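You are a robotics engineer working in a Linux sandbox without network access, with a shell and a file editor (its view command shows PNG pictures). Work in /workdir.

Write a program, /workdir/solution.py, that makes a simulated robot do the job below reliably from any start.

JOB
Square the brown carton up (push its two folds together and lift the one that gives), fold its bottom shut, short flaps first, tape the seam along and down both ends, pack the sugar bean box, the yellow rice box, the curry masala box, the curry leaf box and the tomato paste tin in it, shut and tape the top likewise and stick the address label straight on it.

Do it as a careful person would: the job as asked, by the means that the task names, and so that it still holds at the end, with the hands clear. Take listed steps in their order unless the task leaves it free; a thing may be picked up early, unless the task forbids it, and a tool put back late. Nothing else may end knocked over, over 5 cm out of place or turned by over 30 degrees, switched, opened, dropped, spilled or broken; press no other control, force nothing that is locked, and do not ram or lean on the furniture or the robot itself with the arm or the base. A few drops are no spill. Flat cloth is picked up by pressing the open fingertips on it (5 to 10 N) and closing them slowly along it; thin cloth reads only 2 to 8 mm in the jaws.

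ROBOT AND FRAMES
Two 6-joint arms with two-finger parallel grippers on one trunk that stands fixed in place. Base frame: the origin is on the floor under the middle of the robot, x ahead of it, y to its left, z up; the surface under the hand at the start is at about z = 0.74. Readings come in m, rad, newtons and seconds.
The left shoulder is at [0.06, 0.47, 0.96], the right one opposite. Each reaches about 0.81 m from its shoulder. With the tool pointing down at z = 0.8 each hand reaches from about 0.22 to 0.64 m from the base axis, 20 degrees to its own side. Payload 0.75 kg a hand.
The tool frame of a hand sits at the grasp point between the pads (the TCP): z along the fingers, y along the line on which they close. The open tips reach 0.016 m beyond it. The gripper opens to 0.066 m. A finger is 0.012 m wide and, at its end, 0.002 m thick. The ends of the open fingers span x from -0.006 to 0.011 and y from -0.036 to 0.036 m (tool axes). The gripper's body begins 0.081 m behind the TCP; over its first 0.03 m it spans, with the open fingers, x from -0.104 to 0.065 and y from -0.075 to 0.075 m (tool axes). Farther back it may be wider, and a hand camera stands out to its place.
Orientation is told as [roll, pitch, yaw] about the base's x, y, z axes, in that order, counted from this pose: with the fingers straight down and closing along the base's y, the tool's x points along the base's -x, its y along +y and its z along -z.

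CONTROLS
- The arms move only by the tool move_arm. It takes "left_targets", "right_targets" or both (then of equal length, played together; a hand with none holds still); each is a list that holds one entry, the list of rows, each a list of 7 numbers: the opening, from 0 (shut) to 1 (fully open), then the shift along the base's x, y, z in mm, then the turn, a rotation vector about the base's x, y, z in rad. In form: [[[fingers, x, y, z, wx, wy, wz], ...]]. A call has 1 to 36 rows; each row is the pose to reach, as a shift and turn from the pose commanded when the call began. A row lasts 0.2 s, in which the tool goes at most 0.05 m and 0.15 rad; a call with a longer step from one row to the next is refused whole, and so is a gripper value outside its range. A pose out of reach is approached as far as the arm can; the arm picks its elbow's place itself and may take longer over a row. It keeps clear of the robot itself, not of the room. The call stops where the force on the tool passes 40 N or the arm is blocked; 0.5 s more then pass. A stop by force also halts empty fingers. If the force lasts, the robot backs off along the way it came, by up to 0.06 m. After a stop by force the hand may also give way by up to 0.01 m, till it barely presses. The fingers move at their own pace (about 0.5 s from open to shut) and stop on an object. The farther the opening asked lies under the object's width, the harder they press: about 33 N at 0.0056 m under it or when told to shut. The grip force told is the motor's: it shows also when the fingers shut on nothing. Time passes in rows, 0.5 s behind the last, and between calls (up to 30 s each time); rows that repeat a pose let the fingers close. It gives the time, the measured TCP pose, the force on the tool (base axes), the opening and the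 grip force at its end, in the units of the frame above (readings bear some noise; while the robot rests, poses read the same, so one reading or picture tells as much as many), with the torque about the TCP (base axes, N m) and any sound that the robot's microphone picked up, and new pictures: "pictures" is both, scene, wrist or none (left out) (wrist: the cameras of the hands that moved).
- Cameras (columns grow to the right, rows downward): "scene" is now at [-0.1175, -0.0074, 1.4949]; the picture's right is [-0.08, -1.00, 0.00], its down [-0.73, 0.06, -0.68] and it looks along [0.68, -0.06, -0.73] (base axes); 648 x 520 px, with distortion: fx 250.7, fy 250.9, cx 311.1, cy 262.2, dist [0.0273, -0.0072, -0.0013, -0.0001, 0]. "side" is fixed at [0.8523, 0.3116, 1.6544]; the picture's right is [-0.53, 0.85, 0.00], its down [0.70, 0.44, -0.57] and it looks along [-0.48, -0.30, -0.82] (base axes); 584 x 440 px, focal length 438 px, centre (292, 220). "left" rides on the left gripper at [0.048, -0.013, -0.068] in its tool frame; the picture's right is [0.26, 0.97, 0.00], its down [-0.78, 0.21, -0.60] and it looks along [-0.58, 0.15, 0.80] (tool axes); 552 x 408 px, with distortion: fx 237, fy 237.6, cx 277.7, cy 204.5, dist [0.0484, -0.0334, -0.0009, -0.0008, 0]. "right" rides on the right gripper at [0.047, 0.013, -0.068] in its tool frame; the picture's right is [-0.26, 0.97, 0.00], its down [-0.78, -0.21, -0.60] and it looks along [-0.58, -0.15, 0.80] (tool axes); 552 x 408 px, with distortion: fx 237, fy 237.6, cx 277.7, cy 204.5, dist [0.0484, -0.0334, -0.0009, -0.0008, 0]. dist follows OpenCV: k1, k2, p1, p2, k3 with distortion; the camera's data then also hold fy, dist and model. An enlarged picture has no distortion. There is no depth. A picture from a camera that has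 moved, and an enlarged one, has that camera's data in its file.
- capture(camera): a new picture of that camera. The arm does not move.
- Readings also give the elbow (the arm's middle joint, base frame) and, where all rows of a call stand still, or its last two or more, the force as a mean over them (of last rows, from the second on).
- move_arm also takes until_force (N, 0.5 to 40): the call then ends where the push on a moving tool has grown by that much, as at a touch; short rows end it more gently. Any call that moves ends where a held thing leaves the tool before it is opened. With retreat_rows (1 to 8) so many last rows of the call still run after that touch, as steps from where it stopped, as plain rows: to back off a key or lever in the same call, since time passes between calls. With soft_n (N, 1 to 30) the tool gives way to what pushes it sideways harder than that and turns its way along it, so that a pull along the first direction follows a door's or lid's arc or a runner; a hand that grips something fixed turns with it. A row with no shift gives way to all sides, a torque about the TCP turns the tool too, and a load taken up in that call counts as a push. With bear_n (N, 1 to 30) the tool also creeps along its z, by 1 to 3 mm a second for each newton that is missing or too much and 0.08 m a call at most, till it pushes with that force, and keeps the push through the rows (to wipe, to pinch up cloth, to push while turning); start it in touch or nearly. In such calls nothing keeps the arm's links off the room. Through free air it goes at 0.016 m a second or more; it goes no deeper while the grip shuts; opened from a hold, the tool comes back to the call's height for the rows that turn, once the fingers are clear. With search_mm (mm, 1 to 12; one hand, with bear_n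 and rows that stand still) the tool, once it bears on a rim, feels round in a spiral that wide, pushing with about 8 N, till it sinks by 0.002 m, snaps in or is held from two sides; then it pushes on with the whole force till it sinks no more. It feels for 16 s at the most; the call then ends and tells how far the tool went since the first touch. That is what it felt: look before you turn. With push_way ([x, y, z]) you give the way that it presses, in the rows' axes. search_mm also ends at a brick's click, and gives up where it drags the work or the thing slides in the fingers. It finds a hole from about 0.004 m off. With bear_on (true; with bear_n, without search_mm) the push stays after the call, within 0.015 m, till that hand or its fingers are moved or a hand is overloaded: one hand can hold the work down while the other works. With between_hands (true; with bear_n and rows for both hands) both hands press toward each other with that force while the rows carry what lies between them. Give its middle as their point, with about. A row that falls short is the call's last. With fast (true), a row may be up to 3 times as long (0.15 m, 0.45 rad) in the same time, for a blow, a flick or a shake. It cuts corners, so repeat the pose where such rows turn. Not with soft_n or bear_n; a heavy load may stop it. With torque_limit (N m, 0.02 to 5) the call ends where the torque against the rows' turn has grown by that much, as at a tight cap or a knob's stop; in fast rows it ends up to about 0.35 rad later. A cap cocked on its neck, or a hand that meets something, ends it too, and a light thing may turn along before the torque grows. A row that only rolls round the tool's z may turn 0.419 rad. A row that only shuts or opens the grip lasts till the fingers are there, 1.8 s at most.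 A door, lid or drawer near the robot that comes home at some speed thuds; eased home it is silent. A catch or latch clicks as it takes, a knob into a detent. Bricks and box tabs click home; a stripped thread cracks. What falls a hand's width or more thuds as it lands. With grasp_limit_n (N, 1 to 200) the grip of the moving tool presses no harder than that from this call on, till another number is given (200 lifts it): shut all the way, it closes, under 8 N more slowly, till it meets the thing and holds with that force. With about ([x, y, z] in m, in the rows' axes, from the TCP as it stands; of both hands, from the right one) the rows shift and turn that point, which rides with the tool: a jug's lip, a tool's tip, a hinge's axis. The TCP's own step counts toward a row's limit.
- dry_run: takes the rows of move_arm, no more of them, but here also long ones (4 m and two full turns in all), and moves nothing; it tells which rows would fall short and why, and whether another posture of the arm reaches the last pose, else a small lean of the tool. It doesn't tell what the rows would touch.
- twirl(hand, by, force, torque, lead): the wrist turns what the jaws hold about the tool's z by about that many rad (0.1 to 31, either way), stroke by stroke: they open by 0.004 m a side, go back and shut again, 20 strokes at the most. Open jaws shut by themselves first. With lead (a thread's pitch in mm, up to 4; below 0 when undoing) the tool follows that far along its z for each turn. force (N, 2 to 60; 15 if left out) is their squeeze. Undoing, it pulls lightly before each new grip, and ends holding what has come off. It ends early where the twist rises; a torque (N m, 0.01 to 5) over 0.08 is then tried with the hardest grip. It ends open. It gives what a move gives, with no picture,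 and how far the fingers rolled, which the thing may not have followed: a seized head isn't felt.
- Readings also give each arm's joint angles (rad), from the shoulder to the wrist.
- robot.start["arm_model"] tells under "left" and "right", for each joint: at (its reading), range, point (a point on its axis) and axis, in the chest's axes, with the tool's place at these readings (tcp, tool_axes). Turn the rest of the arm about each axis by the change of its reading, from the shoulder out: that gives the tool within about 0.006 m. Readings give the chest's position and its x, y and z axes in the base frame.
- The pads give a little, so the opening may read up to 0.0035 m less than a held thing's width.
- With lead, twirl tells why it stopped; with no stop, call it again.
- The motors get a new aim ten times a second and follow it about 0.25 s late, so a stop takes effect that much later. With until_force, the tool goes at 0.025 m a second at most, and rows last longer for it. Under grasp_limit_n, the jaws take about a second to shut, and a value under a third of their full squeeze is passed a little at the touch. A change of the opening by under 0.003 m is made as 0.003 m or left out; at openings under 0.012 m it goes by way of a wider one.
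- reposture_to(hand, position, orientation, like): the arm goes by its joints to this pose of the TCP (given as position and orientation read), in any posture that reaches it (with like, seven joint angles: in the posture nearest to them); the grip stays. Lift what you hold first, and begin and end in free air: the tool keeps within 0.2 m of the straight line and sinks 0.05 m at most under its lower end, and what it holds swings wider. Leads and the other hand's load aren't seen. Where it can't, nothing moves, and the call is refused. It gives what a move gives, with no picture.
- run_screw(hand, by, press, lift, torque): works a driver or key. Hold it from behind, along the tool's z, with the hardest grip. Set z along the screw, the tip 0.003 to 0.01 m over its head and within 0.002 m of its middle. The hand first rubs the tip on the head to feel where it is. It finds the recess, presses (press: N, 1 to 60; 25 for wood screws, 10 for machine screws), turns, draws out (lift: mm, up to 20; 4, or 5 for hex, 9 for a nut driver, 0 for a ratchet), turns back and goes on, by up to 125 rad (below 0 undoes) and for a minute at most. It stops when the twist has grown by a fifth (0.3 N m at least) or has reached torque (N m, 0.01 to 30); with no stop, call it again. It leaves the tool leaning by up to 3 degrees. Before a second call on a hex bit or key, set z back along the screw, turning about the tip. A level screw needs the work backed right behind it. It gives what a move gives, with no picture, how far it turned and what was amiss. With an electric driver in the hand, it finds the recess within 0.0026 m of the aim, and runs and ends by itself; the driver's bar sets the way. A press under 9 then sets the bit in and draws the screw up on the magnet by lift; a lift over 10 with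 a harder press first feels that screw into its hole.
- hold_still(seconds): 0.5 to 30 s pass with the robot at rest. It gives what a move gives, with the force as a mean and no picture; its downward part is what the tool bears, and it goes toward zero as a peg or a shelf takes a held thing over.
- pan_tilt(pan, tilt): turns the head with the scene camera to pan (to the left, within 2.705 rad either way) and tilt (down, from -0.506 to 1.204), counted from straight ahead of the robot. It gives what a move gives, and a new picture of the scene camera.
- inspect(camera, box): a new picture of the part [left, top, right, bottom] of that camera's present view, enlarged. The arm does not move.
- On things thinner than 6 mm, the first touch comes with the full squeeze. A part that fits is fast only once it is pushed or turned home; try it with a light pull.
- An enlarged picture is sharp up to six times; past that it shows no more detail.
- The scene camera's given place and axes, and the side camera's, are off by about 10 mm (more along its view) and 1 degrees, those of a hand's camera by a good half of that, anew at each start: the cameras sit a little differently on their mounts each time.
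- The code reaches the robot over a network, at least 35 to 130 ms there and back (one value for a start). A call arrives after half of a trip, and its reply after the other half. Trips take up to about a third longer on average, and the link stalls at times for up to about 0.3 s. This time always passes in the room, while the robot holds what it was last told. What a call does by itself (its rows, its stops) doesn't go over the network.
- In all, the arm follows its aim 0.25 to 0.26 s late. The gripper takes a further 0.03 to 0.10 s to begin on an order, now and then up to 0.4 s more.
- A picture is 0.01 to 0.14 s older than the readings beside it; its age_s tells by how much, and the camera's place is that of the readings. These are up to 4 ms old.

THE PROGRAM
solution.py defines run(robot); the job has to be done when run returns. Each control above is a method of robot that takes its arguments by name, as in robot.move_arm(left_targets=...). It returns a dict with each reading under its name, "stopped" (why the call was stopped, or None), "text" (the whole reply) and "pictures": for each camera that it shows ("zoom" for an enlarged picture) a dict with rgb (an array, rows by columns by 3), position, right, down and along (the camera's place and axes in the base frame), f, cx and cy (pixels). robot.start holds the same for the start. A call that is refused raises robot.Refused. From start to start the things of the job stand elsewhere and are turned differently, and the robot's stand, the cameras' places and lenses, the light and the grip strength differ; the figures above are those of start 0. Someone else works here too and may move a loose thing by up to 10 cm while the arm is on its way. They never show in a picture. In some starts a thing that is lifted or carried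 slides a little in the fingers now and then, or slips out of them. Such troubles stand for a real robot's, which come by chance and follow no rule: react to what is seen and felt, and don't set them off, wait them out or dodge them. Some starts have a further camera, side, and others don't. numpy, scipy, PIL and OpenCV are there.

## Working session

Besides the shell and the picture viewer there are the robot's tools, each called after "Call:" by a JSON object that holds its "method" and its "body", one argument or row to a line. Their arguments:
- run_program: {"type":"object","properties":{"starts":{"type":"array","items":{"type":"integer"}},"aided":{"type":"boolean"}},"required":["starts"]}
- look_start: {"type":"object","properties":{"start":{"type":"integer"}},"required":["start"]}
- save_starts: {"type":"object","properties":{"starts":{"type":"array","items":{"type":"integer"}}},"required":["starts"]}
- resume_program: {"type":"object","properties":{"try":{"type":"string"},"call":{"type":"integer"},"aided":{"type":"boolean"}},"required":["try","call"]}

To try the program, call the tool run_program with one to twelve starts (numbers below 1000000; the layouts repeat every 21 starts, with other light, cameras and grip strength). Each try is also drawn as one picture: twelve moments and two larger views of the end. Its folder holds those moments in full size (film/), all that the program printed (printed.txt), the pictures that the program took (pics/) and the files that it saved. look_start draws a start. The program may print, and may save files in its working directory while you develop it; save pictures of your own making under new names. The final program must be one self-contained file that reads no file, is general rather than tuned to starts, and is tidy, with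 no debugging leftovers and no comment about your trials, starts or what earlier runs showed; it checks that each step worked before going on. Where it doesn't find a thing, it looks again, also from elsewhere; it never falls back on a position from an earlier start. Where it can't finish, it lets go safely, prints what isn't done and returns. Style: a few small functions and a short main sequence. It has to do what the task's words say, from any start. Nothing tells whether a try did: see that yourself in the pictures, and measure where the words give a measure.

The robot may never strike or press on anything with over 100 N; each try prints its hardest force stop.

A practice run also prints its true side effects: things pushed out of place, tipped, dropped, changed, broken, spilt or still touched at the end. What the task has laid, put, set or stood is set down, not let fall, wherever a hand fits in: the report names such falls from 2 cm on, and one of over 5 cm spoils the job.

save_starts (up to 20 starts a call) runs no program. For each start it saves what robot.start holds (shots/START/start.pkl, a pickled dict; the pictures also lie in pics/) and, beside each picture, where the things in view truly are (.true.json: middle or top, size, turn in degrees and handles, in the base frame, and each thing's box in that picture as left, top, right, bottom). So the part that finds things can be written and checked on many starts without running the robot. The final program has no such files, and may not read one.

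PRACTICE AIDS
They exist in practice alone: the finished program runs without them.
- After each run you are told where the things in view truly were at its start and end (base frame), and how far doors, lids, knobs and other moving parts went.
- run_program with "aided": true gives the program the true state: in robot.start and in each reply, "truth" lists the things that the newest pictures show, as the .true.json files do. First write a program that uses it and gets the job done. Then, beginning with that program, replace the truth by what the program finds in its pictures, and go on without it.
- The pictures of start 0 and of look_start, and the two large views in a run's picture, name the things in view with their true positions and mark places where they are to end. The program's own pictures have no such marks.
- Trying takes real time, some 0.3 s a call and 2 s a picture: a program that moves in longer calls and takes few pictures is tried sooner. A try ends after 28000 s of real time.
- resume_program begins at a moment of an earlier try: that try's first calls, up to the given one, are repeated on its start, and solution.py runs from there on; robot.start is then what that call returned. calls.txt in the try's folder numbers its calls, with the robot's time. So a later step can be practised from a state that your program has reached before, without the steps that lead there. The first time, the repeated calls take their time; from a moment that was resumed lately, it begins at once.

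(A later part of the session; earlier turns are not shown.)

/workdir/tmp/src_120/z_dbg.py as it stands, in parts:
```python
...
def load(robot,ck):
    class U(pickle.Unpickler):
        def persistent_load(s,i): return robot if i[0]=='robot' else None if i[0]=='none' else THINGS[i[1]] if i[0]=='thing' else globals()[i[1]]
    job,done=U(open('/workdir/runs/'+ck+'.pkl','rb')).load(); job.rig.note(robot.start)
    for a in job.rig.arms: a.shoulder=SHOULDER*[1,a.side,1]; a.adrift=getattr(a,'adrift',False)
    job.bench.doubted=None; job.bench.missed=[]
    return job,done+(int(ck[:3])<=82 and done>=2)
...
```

Call:
{"method": "run_program", "body": {
  "starts": [148,149,150,151,152,153,154,155,156,157,158,168]
}}

```text
start 148: the program ran to its end; ended at 1105 s after 628 calls; force stops 0; side effects: none; picture: runs/131_start148/film.png
truly, at the start (base frame, m): brown carton middle [0.426, 0.125, 0.742], turned -90.0 degrees; sugar bean box middle [0.341, 0.315, 0.761], turned 0.0 degrees; brown carton inside top [0.381, 0.125, 0.828], turned -90.0 degrees; yellow rice box middle [0.427, 0.456, 0.761], turned -118.0 degrees; curry masala box middle [0.52, 0.301, 0.755], turned -105.0 degrees; curry leaf box middle [0.601, 0.196, 0.754], turned -74.0 degrees; tomato paste tin middle [0.321, -0.235, 0.759], turned -90.0 degrees; address label middle [0.641, 0.35, 0.815], turned -90.0 degrees; brown carton back bottom flap middle [0.332, -0.045, 0.752], turned to 0.0 degrees (shut 90.0, open 0.0); brown carton front bottom flap middle [0.332, 0.125, 0.742], turned to 0.0 degrees (shut 90.0, open 0.0); brown carton back wall middle [0.426, -0.045, 0.752], turned to 178.0 degrees (shut 90.0, open 0.0); brown carton left bottom flap middle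 [0.336, 0.16, 0.749], turned to 0.0 degrees (shut 90.0, open 0.0); brown carton left wall middle [0.426, 0.16, 0.749], turned to 2.0 degrees (shut 90.0, open 0.0); brown carton back top flap middle [0.52, -0.045, 0.752], turned to 0.0 degrees (shut 90.0, open 0.0); brown carton front top flap middle [0.52, 0.125, 0.742], turned to 0.0 degrees (shut 90.0, open 0.0); brown carton left top flap middle [0.516, 0.16, 0.749], turned to 0.0 degrees (shut 90.0, open 0.0)
truly, at the end (base frame, m): brown carton middle [0.353, -0.129, 0.792], turned 156.0 degrees; sugar bean box middle [0.322, -0.017, 0.768], turned 68.0 degrees; brown carton inside top [0.388, -0.05, 0.748], turned 156.0 degrees; yellow rice box middle [0.386, -0.056, 0.764], turned -115.0 degrees; curry masala box middle [0.315, -0.016, 0.804], turned 68.0 degrees; curry leaf box middle [0.391, -0.019, 0.799], turned 67.0 degrees; tomato paste tin middle [0.36, -0.092, 0.804], turned -109.0 degrees; address label middle [0.399, -0.012, 0.845], turned -113.0 degrees; red tape gun middle [0.474, -0.281, 0.769], turned 7.0 degrees; brown carton front top flap middle [0.37, -0.09, 0.843], turned to 90.0 degrees (shut 90.0, open 0.0); brown carton left top flap middle [0.457, -0.082, 0.838], turned to 92.2 degrees (shut 90.0, open 0.0); brown carton left wall middle [0.497, -0.097, 0.792], turned to 87.9 degrees (shut 90.0, open 0.0); label feeder middle [0.667, 0.35, 0.777], turned -90.0 degrees; brown carton front bottom flap middle [0.37, -0.09, 0.742], turned to 90.0 degrees (shut 90.0, open 0.0)
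truly, parts that move: brown carton back bottom flap turns from 90 (shut) to 0 (open) degrees: 0 at the start, -1.5 to 90.3 on the way, 90 at the end; brown carton front bottom flap turns from 90 (shut) to 0 (open) degrees: 0 at the start, -1.4 to 90 on the way, 90 at the end; brown carton back wall turns from 90 (shut) to 0 (open) degrees: 178 at the start, 45 to 178 on the way, 92.1 at the end; brown carton left bottom flap turns from 90 (shut) to 0 (open) degrees: 0 at the start, -1.2 to 149 on the way, 89.7 at the end; brown carton left wall turns from 90 (shut) to 0 (open) degrees: 2 at the start, 2 to 135 on the way, 87.9 at the end; brown carton back top flap turns from 90 (shut) to 0 (open) degrees: 0 at the start, -63.6 to 90.3 on the way, 90.3 at the end; brown carton front top flap turns from 90 (shut) to 0 (open) degrees: 0 at the start, -60.1 to 90.3 on the way, 90 at the end; brown carton left top flap turns from 90 (shut) to 0 (open) degrees: 0 at the start, 0 to 152.7 on the way, 92.2 at the end
The carton is packed, taped and labelled.

start 149: the program ran to its end; ended at 1040 s after 587 calls; force stops 0; side effects: none; picture: runs/131_start149/film.png
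truly, at the start (base frame, m): brown carton middle [0.361, -0.011, 0.742], turned -81.0 degrees; sugar bean box middle [0.286, 0.218, 0.761], turned 17.0 degrees; brown carton inside top [0.317, -0.018, 0.828], turned -81.0 degrees; yellow rice box middle [0.464, 0.317, 0.761], turned -90.0 degrees; curry masala box middle [0.504, 0.194, 0.755], turned -90.0 degrees; curry leaf box middle [0.293, 0.375, 0.754], turned 109.0 degrees; tomato paste tin middle [0.293, -0.354, 0.759], turned -59.0 degrees; address label middle [0.635, 0.08, 0.815], turned -104.0 degrees; brown carton back wall middle [0.389, -0.179, 0.752], turned to 178.0 degrees (shut 90.0, open 0.0); brown carton back bottom flap middle [0.296, -0.194, 0.752], turned to 0.0 degrees (shut 90.0, open 0.0); brown carton front bottom flap middle [0.268, -0.027, 0.742], turned to 0.0 degrees (shut 90.0, open 0.0); brown carton left wall middle [0.355, 0.024, 0.749], turned to 2.0 degrees (shut 90.0, open 0.0); brown carton left bottom flap middle [0.266, 0.009, 0.749], turned to 0.0 degrees (shut 90.0, open 0.0); brown carton back top flap middle [0.481, -0.163, 0.752], turned to 0.0 degrees (shut 90.0, open 0.0); brown carton front top flap middle [0.453, 0.004, 0.742], turned to 0.0 degrees (shut 90.0, open 0.0); brown carton left top flap middle [0.444, 0.038, 0.749], turned to 0.0 degrees (shut 90.0, open 0.0)
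truly, at the end (base frame, m): brown carton middle [0.353, -0.114, 0.792], turned 158.0 degrees; sugar bean box middle [0.317, -0.007, 0.768], turned 69.0 degrees; brown carton inside top [0.385, -0.034, 0.748], turned 158.0 degrees; yellow rice box middle [0.392, -0.036, 0.766], turned -110.0 degrees; curry masala box middle [0.314, -0.006, 0.804], turned -110.0 degrees; tomato paste tin middle [0.358, -0.075, 0.805], turned 8.0 degrees; address label middle [0.393, 0.008, 0.845], turned -111.0 degrees; red tape gun middle [0.389, -0.472, 0.769], turned -9.0 degrees; brown carton front top flap middle [0.368, -0.074, 0.843], turned to 90.0 degrees (shut 90.0, open 0.0); leaflet middle [0.676, -0.334, 0.873], turned -86.0 degrees; brown carton left top flap middle [0.454, -0.063, 0.839], turned to 90.0 degrees (shut 90.0, open 0.0)
truly, parts that move: brown carton back wall turns from 90 (shut) to 0 (open) degrees: 178 at the start, 45 to 178 on the way, 92 at the end; brown carton back bottom flap turns from 90 (shut) to 0 (open) degrees: 0 at the start, 0 to 90.3 on the way, 90 at the end; brown carton front bottom flap turns from 90 (shut) to 0 (open) degrees: 0 at the start, 0 to 90.2 on the way, 90 at the end; brown carton left wall turns from 90 (shut) to 0 (open) degrees: 2 at the start, 2 to 135 on the way, 88 at the end; brown carton left bottom flap turns from 90 (shut) to 0 (open) degrees: 0 at the start, -1.4 to 153 on the way, 89.7 at the end; brown carton back top flap turns from 90 (shut) to 0 (open) degrees: 0 at the start, -63.4 to 90.3 on the way, 90.3 at the end; brown carton front top flap turns from 90 (shut) to 0 (open) degrees: 0 at the start, -63.3 to 90.3 on the way, 90 at the end; brown carton left top flap turns from 90 (shut) to 0 (open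) degrees: 0 at the start, 0 to 149.1 on the way, 90 at the end
The carton is packed, taped and labelled.

start 150: the program ran to its end; ended at 996 s after 566 calls; force stops 0; side effects: none; picture: runs/131_start150/film.png
truly, at the start (base frame, m): brown carton middle [0.309, 0.06, 0.742], turned -85.0 degrees; sugar bean box middle [0.284, 0.253, 0.761], turned 0.0 degrees; brown carton inside top [0.264, 0.055, 0.828], turned -85.0 degrees; yellow rice box middle [0.277, 0.369, 0.761], turned 44.0 degrees; curry masala box middle [0.401, 0.408, 0.755], turned 135.0 degrees; curry leaf box middle [0.446, 0.259, 0.754], turned 104.0 degrees; tomato paste tin middle [0.264, -0.303, 0.759], turned -68.0 degrees; address label middle [0.615, 0.319, 0.815], turned -59.0 degrees; brown carton left wall middle [0.305, 0.095, 0.749], turned to 2.0 degrees (shut 90.0, open 0.0); brown carton front bottom flap middle [0.215, 0.051, 0.742], turned to 0.0 degrees (shut 90.0, open 0.0); brown carton left bottom flap middle [0.216, 0.086, 0.749], turned to 0.0 degrees (shut 90.0, open 0.0); brown carton back wall middle [0.324, -0.11, 0.752], turned to 178.0 degrees (shut 90.0, open 0.0); brown carton left top flap middle [0.395, 0.103, 0.749], turned to 0.0 degrees (shut 90.0, open 0.0); brown carton front top flap middle [0.402, 0.068, 0.742], turned to 0.0 degrees (shut 90.0, open 0.0); brown carton back bottom flap middle [0.231, -0.118, 0.752], turned to 0.0 degrees (shut 90.0, open 0.0); brown carton back top flap middle [0.418, -0.101, 0.752], turned to 0.0 degrees (shut 90.0, open 0.0)
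truly, at the end (base frame, m): brown carton middle [0.364, -0.115, 0.792], turned 157.0 degrees; sugar bean box middle [0.32, -0.021, 0.768], turned 71.0 degrees; brown carton inside top [0.398, -0.035, 0.748], turned 157.0 degrees; yellow rice box middle [0.4, -0.035, 0.764], turned 65.0 degrees; curry masala box middle [0.328, -0.008, 0.804], turned 67.0 degrees; curry leaf box middle [0.4, -0.01, 0.799], turned 66.0 degrees; tomato paste tin middle [0.366, -0.083, 0.804], turned 2.0 degrees; address label middle [0.405, 0.007, 0.845], turned -113.0 degrees; red tape gun middle [0.498, -0.327, 0.769], turned 12.0 degrees; brown carton front top flap middle [0.381, -0.075, 0.843], turned to 90.1 degrees (shut 90.0, open 0.0); label feeder middle [0.637, 0.333, 0.777], turned -59.0 degrees; brown carton left top flap middle [0.468, -0.066, 0.839], turned to 90.0 degrees (shut 90.0, open 0.0)
truly, parts that move: brown carton left wall turns from 90 (shut) to 0 (open) degrees: 2 at the start, 2 to 135 on the way, 88.7 at the end; brown carton front bottom flap turns from 90 (shut) to 0 (open) degrees: 0 at the start, 0 to 90.1 on the way, 90 at the end; brown carton left bottom flap turns from 90 (shut) to 0 (open) degrees: 0 at the start, -1.2 to 153.1 on the way, 89.7 at the end; brown carton back wall turns from 90 (shut) to 0 (open) degrees: 178 at the start, 45 to 178 on the way, 91.3 at the end; brown carton left top flap turns from 90 (shut) to 0 (open) degrees: 0 at the start, 0 to 143.3 on the way, 90 at the end; brown carton front top flap turns from 90 (shut) to 0 (open) degrees: 0 at the start, -63.6 to 90.3 on the way, 90.1 at the end; brown carton back bottom flap turns from 90 (shut) to 0 (open) degrees: 0 at the start, 0 to 90.3 on the way, 90 at the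 end; brown carton back top flap turns from 90 (shut) to 0 (open) degrees: 0 at the start, -59.8 to 90.3 on the way, 90.3 at the end
The carton is packed, taped and labelled.

start 151: the program ran to its end; ended at 1202 s after 683 calls; force stops 2, the hardest at 63 N; side effects: none; picture: runs/131_start151/film.png
truly, at the start (base frame, m): sugar bean box middle [0.268, 0.277, 0.761], turned 145.0 degrees; brown carton inside top [0.298, -0.04, 0.828], turned -70.0 degrees; yellow rice box middle [0.376, 0.425, 0.761], turned -30.0 degrees; curry masala box middle [0.588, 0.07, 0.755], turned 70.0 degrees; curry leaf box middle [0.427, 0.285, 0.754], turned -133.0 degrees; tomato paste tin middle [0.271, -0.335, 0.759], turned -90.0 degrees; address label middle [0.56, 0.312, 0.815], turned -76.0 degrees; label feeder middle [0.586, 0.318, 0.777], turned -76.0 degrees; brown carton left bottom flap middle [0.243, -0.022, 0.749], turned to 0.0 degrees (shut 90.0, open 0.0); brown carton front bottom flap middle [0.251, -0.056, 0.742], turned to 0.0 degrees (shut 90.0, open 0.0); brown carton left wall middle [0.328, 0.009, 0.749], turned to 2.0 degrees (shut 90.0, open 0.0); brown carton back bottom flap middle [0.309, -0.216, 0.752], turned to 0.0 degrees (shut 90.0, open 0.0); brown carton left top flap middle [0.412, 0.039, 0.749], turned to 0.0 degrees (shut 90.0, open 0.0); brown carton back wall middle [0.397, -0.184, 0.752], turned to 178.0 degrees (shut 90.0, open 0.0); brown carton front top flap middle [0.428, 0.007, 0.742], turned to 0.0 degrees (shut 90.0, open 0.0); brown carton back top flap middle [0.485, -0.153, 0.752], turned to 0.0 degrees (shut 90.0, open 0.0)
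truly, at the end (base frame, m): brown carton middle [0.354, -0.114, 0.792], turned 158.0 degrees; sugar bean box middle [0.315, -0.009, 0.768], turned 71.0 degrees; brown carton inside top [0.387, -0.033, 0.748], turned 158.0 degrees; yellow rice box middle [0.389, -0.038, 0.766], turned -110.0 degrees; curry masala box middle [0.311, -0.014, 0.804], turned 69.0 degrees; curry leaf box middle [0.385, -0.006, 0.8], turned -110.0 degrees; tomato paste tin middle [0.358, -0.075, 0.805], turned -21.0 degrees; address label middle [0.394, 0.008, 0.845], turned -112.0 degrees; red tape gun middle [0.38, -0.417, 0.769], turned 9.0 degrees; label feeder middle [0.586, 0.318, 0.777], turned -76.0 degrees; brown carton front top flap middle [0.37, -0.074, 0.843], turned to 89.9 degrees (shut 90.0, open 0.0); brown carton left top flap middle [0.456, -0.063, 0.839], turned to 90.0 degrees (shut 90.0, open 0.0)
truly, parts that move: brown carton left bottom flap turns from 90 (shut) to 0 (open) degrees: 0 at the start, -2.1 to 152.1 on the way, 89.7 at the end; brown carton front bottom flap turns from 90 (shut) to 0 (open) degrees: 0 at the start, -0.9 to 90 on the way, 90 at the end; brown carton left wall turns from 90 (shut) to 0 (open) degrees: 2 at the start, 2 to 135 on the way, 87.9 at the end; brown carton back bottom flap turns from 90 (shut) to 0 (open) degrees: 0 at the start, -1.5 to 90.3 on the way, 90 at the end; brown carton left top flap turns from 90 (shut) to 0 (open) degrees: 0 at the start, 0 to 147.6 on the way, 90 at the end; brown carton back wall turns from 90 (shut) to 0 (open) degrees: 178 at the start, 45 to 178 on the way, 92.1 at the end; brown carton front top flap turns from 90 (shut) to 0 (open) degrees: 0 at the start, -63.1 to 90.3 on the way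, 89.9 at the end; brown carton back top flap turns from 90 (shut) to 0 (open) degrees: 0 at the start, -63.2 to 90.3 on the way, 90.3 at the end
The carton is packed, taped and labelled.

start 152: the program ran to its end; ended at 925 s after 538 calls; force stops 0; side effects: none; picture: runs/131_start152/film.png
truly, at the start (base frame, m): brown carton middle [0.451, 0.085, 0.742], turned -81.0 degrees; sugar bean box middle [0.434, 0.272, 0.761], turned -175.0 degrees; brown carton inside top [0.407, 0.078, 0.828], turned -81.0 degrees; yellow rice box middle [0.271, 0.239, 0.761], turned -56.0 degrees; curry masala box middle [0.317, 0.415, 0.755], turned 169.0 degrees; curry leaf box middle [0.436, 0.432, 0.754], turned 42.0 degrees; tomato paste tin middle [0.244, -0.338, 0.759], turned -107.0 degrees; address label middle [0.675, 0.171, 0.815], turned -126.0 degrees; brown carton back bottom flap middle [0.384, -0.097, 0.752], turned to 0.0 degrees (shut 90.0, open 0.0); brown carton back wall middle [0.477, -0.083, 0.752], turned to 178.0 degrees (shut 90.0, open 0.0); brown carton front bottom flap middle [0.358, 0.071, 0.742], turned to 0.0 degrees (shut 90.0, open 0.0); brown carton left bottom flap middle [0.357, 0.106, 0.749], turned to 0.0 degrees (shut 90.0, open 0.0); brown carton left wall middle [0.446, 0.12, 0.749], turned to 2.0 degrees (shut 90.0, open 0.0); brown carton back top flap middle [0.569, -0.069, 0.752], turned to 0.0 degrees (shut 90.0, open 0.0); brown carton front top flap middle [0.544, 0.099, 0.742], turned to 0.0 degrees (shut 90.0, open 0.0); brown carton left top flap middle [0.535, 0.133, 0.749], turned to 0.0 degrees (shut 90.0, open 0.0)
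truly, at the end (base frame, m): brown carton middle [0.36, -0.117, 0.792], turned 158.0 degrees; sugar bean box middle [0.312, -0.008, 0.768], turned -105.0 degrees; brown carton inside top [0.393, -0.037, 0.748], turned 158.0 degrees; yellow rice box middle [0.387, -0.038, 0.764], turned -112.0 degrees; curry masala box middle [0.317, -0.012, 0.804], turned 69.0 degrees; curry leaf box middle [0.391, -0.009, 0.799], turned 69.0 degrees; tomato paste tin middle [0.364, -0.078, 0.804], turned -34.0 degrees; address label middle [0.402, 0.007, 0.845], turned -112.0 degrees; red tape gun middle [0.431, -0.394, 0.769], turned 26.0 degrees; brown carton front top flap middle [0.376, -0.077, 0.843], turned to 90.1 degrees (shut 90.0, open 0.0); brown carton left top flap middle [0.462, -0.067, 0.837], turned to 92.4 degrees (shut 90.0, open 0.0)
truly, parts that move: brown carton back bottom flap turns from 90 (shut) to 0 (open) degrees: 0 at the start, -1.5 to 90.4 on the way, 90 at the end; brown carton back wall turns from 90 (shut) to 0 (open) degrees: 178 at the start, 45 to 178 on the way, 92.1 at the end; brown carton front bottom flap turns from 90 (shut) to 0 (open) degrees: 0 at the start, -1 to 90.3 on the way, 90 at the end; brown carton left bottom flap turns from 90 (shut) to 0 (open) degrees: 0 at the start, -1.2 to 150.1 on the way, 89.7 at the end; brown carton left wall turns from 90 (shut) to 0 (open) degrees: 2 at the start, 2 to 135 on the way, 87.9 at the end; brown carton back top flap turns from 90 (shut) to 0 (open) degrees: 0 at the start, -61.8 to 90.3 on the way, 90.3 at the end; brown carton front top flap turns from 90 (shut) to 0 (open) degrees: 0 at the start, -63.2 to 90.3 on the way, 90.1 at the end; brown carton left top flap turns from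 90 (shut) to 0 (open) degrees: 0 at the start, 0 to 153.2 on the way, 92.4 at the end
The carton is packed, taped and labelled.

start 153: the program ran to its end; ended at 987 s after 553 calls; force stops 0; side effects: none; picture: runs/131_start153/film.png
truly, at the start (base frame, m): brown carton middle [0.37, -0.054, 0.742], turned -84.0 degrees; sugar bean box middle [0.46, 0.331, 0.761], turned -103.0 degrees; brown carton inside top [0.325, -0.058, 0.828], turned -84.0 degrees; yellow rice box middle [0.296, 0.207, 0.761], turned -29.0 degrees; curry masala box middle [0.44, 0.176, 0.755], turned 24.0 degrees; curry leaf box middle [0.283, 0.305, 0.754], turned -5.0 degrees; tomato paste tin middle [0.26, -0.394, 0.759], turned -61.0 degrees; address label middle [0.645, 0.067, 0.815], turned -51.0 degrees; brown carton back bottom flap middle [0.293, -0.232, 0.752], turned to 0.0 degrees (shut 90.0, open 0.0); brown carton back wall middle [0.386, -0.223, 0.752], turned to 178.0 degrees (shut 90.0, open 0.0); brown carton front bottom flap middle [0.276, -0.063, 0.742], turned to 0.0 degrees (shut 90.0, open 0.0); brown carton left bottom flap middle [0.277, -0.028, 0.749], turned to 0.0 degrees (shut 90.0, open 0.0); brown carton left wall middle [0.366, -0.019, 0.749], turned to 2.0 degrees (shut 90.0, open 0.0); brown carton right bottom flap middle [0.3, -0.267, 0.745], turned to -0.0 degrees (shut 90.0, open 0.0); brown carton right wall middle [0.389, -0.258, 0.745], turned to 2.0 degrees (shut 90.0, open 0.0); brown carton back top flap middle [0.479, -0.214, 0.752], turned to 0.0 degrees (shut 90.0, open 0.0)
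truly, at the end (base frame, m): brown carton middle [0.359, -0.115, 0.792], turned 158.0 degrees; sugar bean box middle [0.323, -0.006, 0.768], turned -111.0 degrees; brown carton inside top [0.392, -0.035, 0.748], turned 158.0 degrees; yellow rice box middle [0.392, -0.036, 0.764], turned -113.0 degrees; curry masala box middle [0.317, -0.008, 0.804], turned 70.0 degrees; curry leaf box middle [0.392, -0.005, 0.799], turned -112.0 degrees; tomato paste tin middle [0.363, -0.076, 0.804], turned 8.0 degrees; address label middle [0.4, 0.006, 0.845], turned -109.0 degrees; red tape gun middle [0.496, -0.445, 0.769], turned 34.0 degrees; brown carton front top flap middle [0.375, -0.075, 0.843], turned to 90.0 degrees (shut 90.0, open 0.0); brown carton left top flap middle [0.461, -0.064, 0.839], turned to 90.0 degrees (shut 90.0, open 0.0)
truly, parts that move: brown carton back bottom flap turns from 90 (shut) to 0 (open) degrees: 0 at the start, -1.5 to 90.3 on the way, 90 at the end; brown carton back wall turns from 90 (shut) to 0 (open) degrees: 178 at the start, 45 to 178 on the way, 92.2 at the end; brown carton front bottom flap turns from 90 (shut) to 0 (open) degrees: 0 at the start, -1.4 to 90.3 on the way, 90 at the end; brown carton left bottom flap turns from 90 (shut) to 0 (open) degrees: 0 at the start, -2.1 to 143 on the way, 89.7 at the end; brown carton left wall turns from 90 (shut) to 0 (open) degrees: 2 at the start, 2 to 93.8 on the way, 87.8 at the end; brown carton right bottom flap turns from 90 (shut) to 0 (open) degrees: -0 at the start, -0.3 to 152.5 on the way, 89.7 at the end; brown carton right wall turns from 90 (shut) to 0 (open) degrees: 2 at the start, 2 to 135 on the way, 87.8 at the end; brown carton back top flap turns from 90 (shut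) to 0 (open) degrees: 0 at the start, -63.1 to 90.3 on the way, 90.3 at the end
The carton is packed, taped and labelled.

start 154: the program ran to its end; ended at 987 s after 575 calls; force stops 0; side effects: none; picture: runs/131_start154/film.png
truly, at the start (base frame, m): brown carton middle [0.361, 0.025, 0.742], turned -100.0 degrees; sugar bean box middle [0.283, 0.276, 0.761], turned 15.0 degrees; brown carton inside top [0.317, 0.033, 0.828], turned -100.0 degrees; yellow rice box middle [0.401, 0.445, 0.761], turned -36.0 degrees; curry masala box middle [0.582, 0.083, 0.755], turned 99.0 degrees; curry leaf box middle [0.467, 0.272, 0.754], turned -73.0 degrees; tomato paste tin middle [0.269, -0.307, 0.759], turned -114.0 degrees; address label middle [0.589, 0.342, 0.815], turned -94.0 degrees; brown carton left wall middle [0.368, 0.06, 0.749], turned to 2.0 degrees (shut 90.0, open 0.0); brown carton back wall middle [0.331, -0.142, 0.752], turned to 178.0 degrees (shut 90.0, open 0.0); brown carton front bottom flap middle [0.269, 0.042, 0.742], turned to 0.0 degrees (shut 90.0, open 0.0); brown carton front top flap middle [0.454, 0.008, 0.742], turned to 0.0 degrees (shut 90.0, open 0.0); brown carton left bottom flap middle [0.279, 0.076, 0.749], turned to 0.0 degrees (shut 90.0, open 0.0); brown carton left top flap middle [0.456, 0.044, 0.749], turned to 0.0 degrees (shut 90.0, open 0.0); brown carton back bottom flap middle [0.239, -0.125, 0.752], turned to 0.0 degrees (shut 90.0, open 0.0); brown carton back top flap middle [0.423, -0.159, 0.752], turned to 0.0 degrees (shut 90.0, open 0.0)
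truly, at the end (base frame, m): brown carton middle [0.359, -0.113, 0.792], turned 157.0 degrees; sugar bean box middle [0.324, -0.004, 0.768], turned 69.0 degrees; brown carton inside top [0.392, -0.033, 0.748], turned 157.0 degrees; yellow rice box middle [0.393, -0.039, 0.764], turned -112.0 degrees; curry masala box middle [0.315, -0.008, 0.804], turned 69.0 degrees; curry leaf box middle [0.392, -0.009, 0.799], turned 68.0 degrees; tomato paste tin middle [0.363, -0.074, 0.804], turned -47.0 degrees; address label middle [0.402, 0.01, 0.845], turned -112.0 degrees; red tape gun middle [0.494, -0.339, 0.769], turned 13.0 degrees; label feeder middle [0.615, 0.34, 0.777], turned -94.0 degrees; brown carton front top flap middle [0.375, -0.073, 0.843], turned to 90.1 degrees (shut 90.0, open 0.0); brown carton left top flap middle [0.461, -0.064, 0.839], turned to 90.0 degrees (shut 90.0, open 0.0)
truly, parts that move: brown carton left wall turns from 90 (shut) to 0 (open) degrees: 2 at the start, 2 to 135 on the way, 87.9 at the end; brown carton back wall turns from 90 (shut) to 0 (open) degrees: 178 at the start, 45 to 178 on the way, 92.1 at the end; brown carton front bottom flap turns from 90 (shut) to 0 (open) degrees: 0 at the start, -1 to 90.3 on the way, 90 at the end; brown carton front top flap turns from 90 (shut) to 0 (open) degrees: 0 at the start, -63.8 to 90.3 on the way, 90.1 at the end; brown carton left bottom flap turns from 90 (shut) to 0 (open) degrees: 0 at the start, -2.6 to 150.4 on the way, 89.7 at the end; brown carton left top flap turns from 90 (shut) to 0 (open) degrees: 0 at the start, 0 to 145.6 on the way, 90 at the end; brown carton back bottom flap turns from 90 (shut) to 0 (open) degrees: 0 at the start, -1.5 to 90.3 on the way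, 90 at the end; brown carton back top flap turns from 90 (shut) to 0 (open) degrees: 0 at the start, -62.7 to 90.3 on the way, 90.3 at the end
The carton is packed, taped and labelled.

start 155: the program ran to its end; ended at 962 s after 547 calls; force stops 0; side effects: none; picture: runs/131_start155/film.png
truly, at the start (base frame, m): brown carton middle [0.389, 0.07, 0.742], turned -80.0 degrees; sugar bean box middle [0.267, 0.268, 0.761], turned 173.0 degrees; brown carton inside top [0.345, 0.062, 0.828], turned -80.0 degrees; yellow rice box middle [0.32, 0.43, 0.761], turned 132.0 degrees; curry masala box middle [0.472, 0.276, 0.755], turned 118.0 degrees; curry leaf box middle [0.504, 0.394, 0.754], turned 63.0 degrees; tomato paste tin middle [0.271, -0.285, 0.759], turned -90.0 degrees; address label middle [0.591, 0.3, 0.815], turned -90.0 degrees; brown carton front bottom flap middle [0.296, 0.053, 0.742], turned to 0.0 degrees (shut 90.0, open 0.0); brown carton left bottom flap middle [0.294, 0.088, 0.749], turned to 0.0 degrees (shut 90.0, open 0.0); brown carton back bottom flap middle [0.326, -0.114, 0.752], turned to 0.0 degrees (shut 90.0, open 0.0); brown carton back wall middle [0.419, -0.097, 0.752], turned to 178.0 degrees (shut 90.0, open 0.0); brown carton left wall middle [0.382, 0.104, 0.749], turned to 2.0 degrees (shut 90.0, open 0.0); brown carton right bottom flap middle [0.336, -0.148, 0.745], turned to -0.0 degrees (shut 90.0, open 0.0); brown carton right wall middle [0.425, -0.132, 0.745], turned to 2.0 degrees (shut 90.0, open 0.0); brown carton front top flap middle [0.481, 0.086, 0.742], turned to 0.0 degrees (shut 90.0, open 0.0)
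truly, at the end (base frame, m): brown carton middle [0.357, -0.117, 0.792], turned 156.0 degrees; sugar bean box middle [0.326, -0.006, 0.768], turned 67.0 degrees; brown carton inside top [0.392, -0.038, 0.748], turned 156.0 degrees; yellow rice box middle [0.393, -0.041, 0.764], turned 66.0 degrees; curry masala box middle [0.319, -0.009, 0.804], turned 68.0 degrees; curry leaf box middle [0.393, -0.008, 0.799], turned 65.0 degrees; tomato paste tin middle [0.362, -0.078, 0.804], turned -24.0 degrees; address label middle [0.403, 0.004, 0.845], turned -113.0 degrees; red tape gun middle [0.42, -0.33, 0.769], turned 8.0 degrees; brown carton front top flap middle [0.375, -0.078, 0.843], turned to 89.9 degrees (shut 90.0, open 0.0); label feeder middle [0.617, 0.3, 0.777], turned -90.0 degrees; brown carton left top flap middle [0.461, -0.069, 0.839], turned to 90.0 degrees (shut 90.0, open 0.0)
truly, parts that move: brown carton front bottom flap turns from 90 (shut) to 0 (open) degrees: 0 at the start, -1.4 to 90 on the way, 90 at the end; brown carton left bottom flap turns from 90 (shut) to 0 (open) degrees: 0 at the start, -2.2 to 148.2 on the way, 89.7 at the end; brown carton back bottom flap turns from 90 (shut) to 0 (open) degrees: 0 at the start, -1.5 to 90.4 on the way, 90 at the end; brown carton back wall turns from 90 (shut) to 0 (open) degrees: 178 at the start, 45 to 178 on the way, 92.2 at the end; brown carton left wall turns from 90 (shut) to 0 (open) degrees: 2 at the start, 2 to 135 on the way, 87.8 at the end; brown carton right bottom flap turns from 90 (shut) to 0 (open) degrees: -0 at the start, -1.9 to 154.7 on the way, 89.7 at the end; brown carton right wall turns from 90 (shut) to 0 (open) degrees: 2 at the start, 2 to 135 on the way, 87.8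 at the end; brown carton front top flap turns from 90 (shut) to 0 (open) degrees: 0 at the start, -63.6 to 90.3 on the way, 89.9 at the end
The carton is packed, taped and labelled.

start 156: the program ran to its end; ended at 1036 s after 572 calls; force stops 0; side effects: none; picture: runs/131_start156/film.png
truly, at the start (base frame, m): sugar bean box middle [0.403, 0.212, 0.761], turned 164.0 degrees; brown carton inside top [0.455, 0.022, 0.828], turned -96.0 degrees; yellow rice box middle [0.307, 0.378, 0.761], turned 59.0 degrees; curry masala box middle [0.444, 0.353, 0.755], turned -50.0 degrees; curry leaf box middle [0.578, 0.324, 0.754], turned 99.0 degrees; tomato paste tin middle [0.314, -0.283, 0.759], turned -123.0 degrees; address label middle [0.688, 0.211, 0.815], turned -108.0 degrees; brown carton front bottom flap middle [0.406, 0.028, 0.742], turned to 0.0 degrees (shut 90.0, open 0.0); brown carton left bottom flap middle [0.414, 0.062, 0.749], turned to 0.0 degrees (shut 90.0, open 0.0); brown carton back bottom flap middle [0.387, -0.141, 0.752], turned to 0.0 degrees (shut 90.0, open 0.0); brown carton left wall middle [0.503, 0.052, 0.749], turned to 2.0 degrees (shut 90.0, open 0.0); brown carton back wall middle [0.481, -0.151, 0.752], turned to 178.0 degrees (shut 90.0, open 0.0); brown carton front top flap middle [0.593, 0.007, 0.742], turned to 0.0 degrees (shut 90.0, open 0.0); brown carton left top flap middle [0.592, 0.043, 0.749], turned to 0.0 degrees (shut 90.0, open 0.0); brown carton back top flap middle [0.574, -0.162, 0.752], turned to 0.0 degrees (shut 90.0, open 0.0); red tape gun middle [0.425, -0.352, 0.769], turned 12.0 degrees
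truly, at the end (base frame, m): brown carton middle [0.356, -0.109, 0.792], turned 158.0 degrees; sugar bean box middle [0.317, -0.001, 0.768], turned 72.0 degrees; brown carton inside top [0.388, -0.029, 0.748], turned 158.0 degrees; yellow rice box middle [0.389, -0.033, 0.764], turned 69.0 degrees; curry masala box middle [0.31, -0.002, 0.804], turned -111.0 degrees; curry leaf box middle [0.385, 0.0, 0.799], turned -111.0 degrees; tomato paste tin middle [0.36, -0.069, 0.804], turned -55.0 degrees; address label middle [0.395, 0.013, 0.845], turned -111.0 degrees; red tape gun middle [0.421, -0.351, 0.769], turned 12.0 degrees; brown carton front top flap middle [0.372, -0.069, 0.843], turned to 89.8 degrees (shut 90.0, open 0.0); brown carton left top flap middle [0.458, -0.058, 0.839], turned to 90.0 degrees (shut 90.0, open 0.0)
truly, parts that move: brown carton front bottom flap turns from 90 (shut) to 0 (open) degrees: 0 at the start, -0.6 to 90.3 on the way, 90 at the end; brown carton left bottom flap turns from 90 (shut) to 0 (open) degrees: 0 at the start, -0.7 to 145 on the way, 89.7 at the end; brown carton back bottom flap turns from 90 (shut) to 0 (open) degrees: 0 at the start, -1.5 to 90.3 on the way, 90 at the end; brown carton left wall turns from 90 (shut) to 0 (open) degrees: 2 at the start, 2 to 135 on the way, 87.9 at the end; brown carton back wall turns from 90 (shut) to 0 (open) degrees: 178 at the start, 45 to 178 on the way, 92.1 at the end; brown carton front top flap turns from 90 (shut) to 0 (open) degrees: 0 at the start, -64 to 90.3 on the way, 89.8 at the end; brown carton left top flap turns from 90 (shut) to 0 (open) degrees: 0 at the start, 0 to 148.6 on the way, 90 at the end; brown carton back top flap turns from 90 (shut) to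 0 (open) degrees: 0 at the start, -62.2 to 90.3 on the way, 90.3 at the end
The carton is packed, taped and labelled.

start 157: the program ran to its end; ended at 962 s after 545 calls; force stops 0; side effects: none; picture: runs/131_start157/film.png
truly, at the start (base frame, m): brown carton middle [0.336, 0.034, 0.742], turned -99.0 degrees; sugar bean box middle [0.259, 0.241, 0.761], turned 100.0 degrees; brown carton inside top [0.292, 0.041, 0.828], turned -99.0 degrees; yellow rice box middle [0.412, 0.359, 0.761], turned 23.0 degrees; curry masala box middle [0.549, 0.122, 0.755], turned -90.0 degrees; curry leaf box middle [0.425, 0.263, 0.754], turned 8.0 degrees; tomato paste tin middle [0.266, -0.374, 0.759], turned -97.0 degrees; address label middle [0.546, 0.312, 0.815], turned -83.0 degrees; brown carton back wall middle [0.309, -0.133, 0.752], turned to 178.0 degrees (shut 90.0, open 0.0); brown carton back top flap middle [0.401, -0.148, 0.752], turned to 0.0 degrees (shut 90.0, open 0.0); brown carton left wall middle [0.341, 0.069, 0.749], turned to 2.0 degrees (shut 90.0, open 0.0); brown carton front top flap middle [0.428, 0.019, 0.742], turned to 0.0 degrees (shut 90.0, open 0.0); brown carton left top flap middle [0.43, 0.055, 0.749], turned to 0.0 degrees (shut 90.0, open 0.0); brown carton back bottom flap middle [0.216, -0.118, 0.752], turned to 0.0 degrees (shut 90.0, open 0.0); brown carton front bottom flap middle [0.243, 0.049, 0.742], turned to 0.0 degrees (shut 90.0, open 0.0); brown carton left bottom flap middle [0.252, 0.083, 0.749], turned to 0.0 degrees (shut 90.0, open 0.0)
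truly, at the end (base frame, m): brown carton middle [0.353, -0.113, 0.792], turned 158.0 degrees; sugar bean box middle [0.321, -0.011, 0.768], turned 69.0 degrees; brown carton inside top [0.385, -0.032, 0.748], turned 158.0 degrees; yellow rice box middle [0.39, -0.042, 0.766], turned 69.0 degrees; curry masala box middle [0.312, -0.007, 0.804], turned -114.0 degrees; curry leaf box middle [0.385, -0.008, 0.8], turned 69.0 degrees; tomato paste tin middle [0.36, -0.072, 0.805], turned -26.0 degrees; address label middle [0.393, 0.011, 0.845], turned -112.0 degrees; red tape gun middle [0.45, -0.355, 0.769], turned 19.0 degrees; label feeder middle [0.572, 0.315, 0.777], turned -83.0 degrees; brown carton front top flap middle [0.369, -0.073, 0.843], turned to 89.9 degrees (shut 90.0, open 0.0); brown carton left top flap middle [0.455, -0.062, 0.839], turned to 90.0 degrees (shut 90.0, open 0.0)
truly, parts that move: brown carton back wall turns from 90 (shut) to 0 (open) degrees: 178 at the start, 45 to 178 on the way, 92.1 at the end; brown carton back top flap turns from 90 (shut) to 0 (open) degrees: 0 at the start, -60 to 90.3 on the way, 90.3 at the end; brown carton left wall turns from 90 (shut) to 0 (open) degrees: 2 at the start, 2 to 135 on the way, 87.9 at the end; brown carton front top flap turns from 90 (shut) to 0 (open) degrees: 0 at the start, -62.7 to 90.3 on the way, 89.9 at the end; brown carton left top flap turns from 90 (shut) to 0 (open) degrees: 0 at the start, 0 to 147.9 on the way, 90 at the end; brown carton back bottom flap turns from 90 (shut) to 0 (open) degrees: 0 at the start, -1.5 to 90.3 on the way, 90 at the end; brown carton front bottom flap turns from 90 (shut) to 0 (open) degrees: 0 at the start, -0.9 to 90.2 on the way, 90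 at the end; brown carton left bottom flap turns from 90 (shut) to 0 (open) degrees: 0 at the start, -1.7 to 145.9 on the way, 89.7 at the end
The carton is packed, taped and labelled.

start 158: the program ran to its end; ended at 951 s after 535 calls; force stops 0; side effects: none; picture: runs/131_start158/film.png
truly, at the start (base frame, m): brown carton middle [0.376, 0.075, 0.742], turned -90.0 degrees; sugar bean box middle [0.261, 0.299, 0.761], turned -174.0 degrees; brown carton inside top [0.331, 0.075, 0.828], turned -90.0 degrees; yellow rice box middle [0.339, 0.416, 0.761], turned -121.0 degrees; curry masala box middle [0.463, 0.358, 0.755], turned 91.0 degrees; curry leaf box middle [0.564, 0.127, 0.754], turned -107.0 degrees; tomato paste tin middle [0.271, -0.285, 0.759], turned -90.0 degrees; address label middle [0.591, 0.3, 0.815], turned -90.0 degrees; brown carton back bottom flap middle [0.282, -0.095, 0.752], turned to 0.0 degrees (shut 90.0, open 0.0); brown carton back wall middle [0.376, -0.095, 0.752], turned to 178.0 degrees (shut 90.0, open 0.0); brown carton right bottom flap middle [0.286, -0.13, 0.745], turned to -0.0 degrees (shut 90.0, open 0.0); brown carton front bottom flap middle [0.282, 0.075, 0.742], turned to 0.0 degrees (shut 90.0, open 0.0); brown carton left bottom flap middle [0.286, 0.11, 0.749], turned to 0.0 degrees (shut 90.0, open 0.0); brown carton right wall middle [0.376, -0.13, 0.745], turned to 2.0 degrees (shut 90.0, open 0.0); brown carton left wall middle [0.376, 0.11, 0.749], turned to 2.0 degrees (shut 90.0, open 0.0); brown carton back top flap middle [0.47, -0.095, 0.752], turned to 0.0 degrees (shut 90.0, open 0.0)
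truly, at the end (base frame, m): brown carton middle [0.359, -0.109, 0.792], turned 158.0 degrees; sugar bean box middle [0.322, -0.003, 0.768], turned -107.0 degrees; brown carton inside top [0.392, -0.029, 0.748], turned 158.0 degrees; curry masala box middle [0.319, -0.005, 0.804], turned 69.0 degrees; curry leaf box middle [0.399, 0.001, 0.801], turned 68.0 degrees; tomato paste tin middle [0.364, -0.071, 0.805], turned -21.0 degrees; address label middle [0.401, 0.012, 0.845], turned -112.0 degrees; red tape gun middle [0.422, -0.33, 0.769], turned 9.0 degrees; brown carton front top flap middle [0.375, -0.069, 0.843], turned to 90.1 degrees (shut 90.0, open 0.0); label feeder middle [0.617, 0.3, 0.777], turned -90.0 degrees; brown carton left top flap middle [0.461, -0.059, 0.839], turned to 90.0 degrees (shut 90.0, open 0.0)
truly, parts that move: brown carton back bottom flap turns from 90 (shut) to 0 (open) degrees: 0 at the start, -1.5 to 90.3 on the way, 90 at the end; brown carton back wall turns from 90 (shut) to 0 (open) degrees: 178 at the start, 45 to 178 on the way, 92.1 at the end; brown carton right bottom flap turns from 90 (shut) to 0 (open) degrees: -0 at the start, -1.7 to 151.8 on the way, 89.7 at the end; brown carton front bottom flap turns from 90 (shut) to 0 (open) degrees: 0 at the start, -1.1 to 90.2 on the way, 90 at the end; brown carton left bottom flap turns from 90 (shut) to 0 (open) degrees: 0 at the start, -3 to 148.6 on the way, 89.7 at the end; brown carton right wall turns from 90 (shut) to 0 (open) degrees: 2 at the start, 2 to 135 on the way, 87.9 at the end; brown carton left wall turns from 90 (shut) to 0 (open) degrees: 2 at the start, 2 to 135 on the way, 87.9 at the end; brown carton back top flap turns from 90 (shut) to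 0 (open) degrees: 0 at the start, -60.6 to 90.3 on the way, 90.3 at the end
The carton is packed, taped and labelled.

start 168: the program ran to its end; ended at 713 s after 392 calls; force stops 0; side effects: none; picture: runs/131_start168/film.png
truly, at the start (base frame, m): brown carton middle [0.35, -0.03, 0.742], turned -81.0 degrees; sugar bean box middle [0.329, 0.158, 0.761], turned 20.0 degrees; brown carton inside top [0.306, -0.037, 0.828], turned -81.0 degrees; yellow rice box middle [0.282, 0.334, 0.761], turned -127.0 degrees; curry masala box middle [0.521, 0.071, 0.755], turned 15.0 degrees; curry leaf box middle [0.45, 0.199, 0.754], turned -3.0 degrees; tomato paste tin middle [0.252, -0.398, 0.759], turned -117.0 degrees; address label middle [0.581, 0.266, 0.815], turned -123.0 degrees; brown carton left top flap middle [0.433, 0.02, 0.749], turned to 0.0 degrees (shut 90.0, open 0.0); brown carton left wall middle [0.344, 0.005, 0.749], turned to 2.0 degrees (shut 90.0, open 0.0); label feeder middle [0.603, 0.251, 0.777], turned -123.0 degrees; brown carton left bottom flap middle [0.255, -0.01, 0.749], turned to 0.0 degrees (shut 90.0, open 0.0); brown carton front bottom flap middle [0.257, -0.045, 0.742], turned to 0.0 degrees (shut 90.0, open 0.0); brown carton front top flap middle [0.442, -0.014, 0.742], turned to 0.0 degrees (shut 90.0, open 0.0); brown carton back bottom flap middle [0.285, -0.213, 0.752], turned to 0.0 degrees (shut 90.0, open 0.0); brown carton back wall middle [0.378, -0.197, 0.752], turned to 178.0 degrees (shut 90.0, open 0.0)
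truly, at the end (base frame, m): brown carton middle [0.344, -0.136, 0.876], turned -20.0 degrees; sugar bean box middle [0.38, 0.276, 0.761], turned 20.0 degrees; brown carton inside top [0.374, -0.055, 0.921], turned -20.0 degrees; yellow rice box middle [0.282, 0.334, 0.761], turned -127.0 degrees; curry masala box middle [0.496, 0.358, 0.755], turned -30.0 degrees; curry leaf box middle [0.45, 0.199, 0.754], turned -3.0 degrees; tomato paste tin middle [0.252, -0.398, 0.759], turned -117.0 degrees; address label middle [0.581, 0.266, 0.815], turned -123.0 degrees; brown carton front bottom flap middle [0.359, -0.095, 0.927], turned to 90.0 degrees (shut 90.0, open 0.0); red tape gun middle [0.573, -0.318, 0.804], turned 157.0 degrees; brown carton right bottom flap middle [0.452, -0.081, 0.92], turned to 94.1 degrees (shut 90.0, open 0.0); brown carton front top flap middle [0.345, -0.135, 0.783], turned to 1.3 degrees (shut 90.0, open 0.0); brown carton right wall middle [0.492, -0.097, 0.876], turned to 87.7 degrees (shut 90.0, open 0.0); brown carton left bottom flap middle [0.303, -0.03, 0.923], turned to 90.7 degrees (shut 90.0, open 0.0); label feeder middle [0.603, 0.251, 0.777], turned -123.0 degrees; brown carton back bottom flap middle [0.395, -0.016, 0.927], turned to 90.4 degrees (shut 90.0, open 0.0)
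truly, parts that move: brown carton left top flap turns from 90 (shut) to 0 (open) degrees: 0 at the start, 0 to 0 on the way, -0 at the end; brown carton left wall turns from 90 (shut) to 0 (open) degrees: 2 at the start, 2 to 135 on the way, 87.7 at the end; brown carton left bottom flap turns from 90 (shut) to 0 (open) degrees: 0 at the start, -2.2 to 143.9 on the way, 90.7 at the end; brown carton front bottom flap turns from 90 (shut) to 0 (open) degrees: 0 at the start, -1.5 to 90.3 on the way, 90 at the end; brown carton front top flap turns from 90 (shut) to 0 (open) degrees: 0 at the start, 0 to 2.2 on the way, 1.3 at the end; brown carton back bottom flap turns from 90 (shut) to 0 (open) degrees: 0 at the start, -1.5 to 90.4 on the way, 90.4 at the end; brown carton back wall turns from 90 (shut) to 0 (open) degrees: 178 at the start, 45 to 178 on the way, 92.3 at the end; brown carton right bottom flap turns from 90 (shut) to 0 (open) degrees: -0 at the start, -1.6 to 155.7 on the way, 94.1 at the end
Stopped: the tape gun was not found. Not done: clearing the tape gun away, tipping the carton on end, setting it upright, packing the goods, shutting the top, taping the top, sticking the label on, putting the tape gun back
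```

```bash
cd /workdir && cp solution.py tmp/solution_131.py && cp -r src tmp/src_131 && python3 - <<'E'
import cv2,numpy as np,glob,json
ims=[]
for s in list(range(148,159)):
    fs=sorted(glob.glob(f'runs/131_start{s}/pics/*zoom*.png'))[-6:]
    def off(f):
        c=json.load(open(f[:-4]+'.json')); c=c.get('camera',c) if isinstance(c.get('camera'),dict) else c
        d=np.array([.39,-.034,.84])-c['position']; z=d@c['along']; u=c['f']*(d@c['right'])/z+c['cx']; v=c['f']*(d@c['down'])/z+c['cy']; return np.hypot(u-324,v-260)
    f=[f for f in fs if off(f)<70][-1]
    im=cv2.imread(f); im=cv2.resize(im,(400,320),interpolation=cv2.INTER_AREA)
    g=np.clip(110/max(im.mean(),1),1,1.8); im=np.clip(255*(im/255.)**(1/g**.8),0,255).astype(np.uint8)
    cv2.putText(im,str(s),(3,16),0,.6,(0,255,255),2); ims.append(im)
while len(ims)%4: ims.append(ims[0]*0)
cv2.imwrite('tmp/m.png',np.vstack([np.hstack(ims[i:i+4]) for i in range(0,len(ims),4)]))
E
```

```text
Traceback (most recent call last):
  File "<stdin>", line 8, in <module>
IndexError: list index out of range
```

View /workdir/tmp/m.png

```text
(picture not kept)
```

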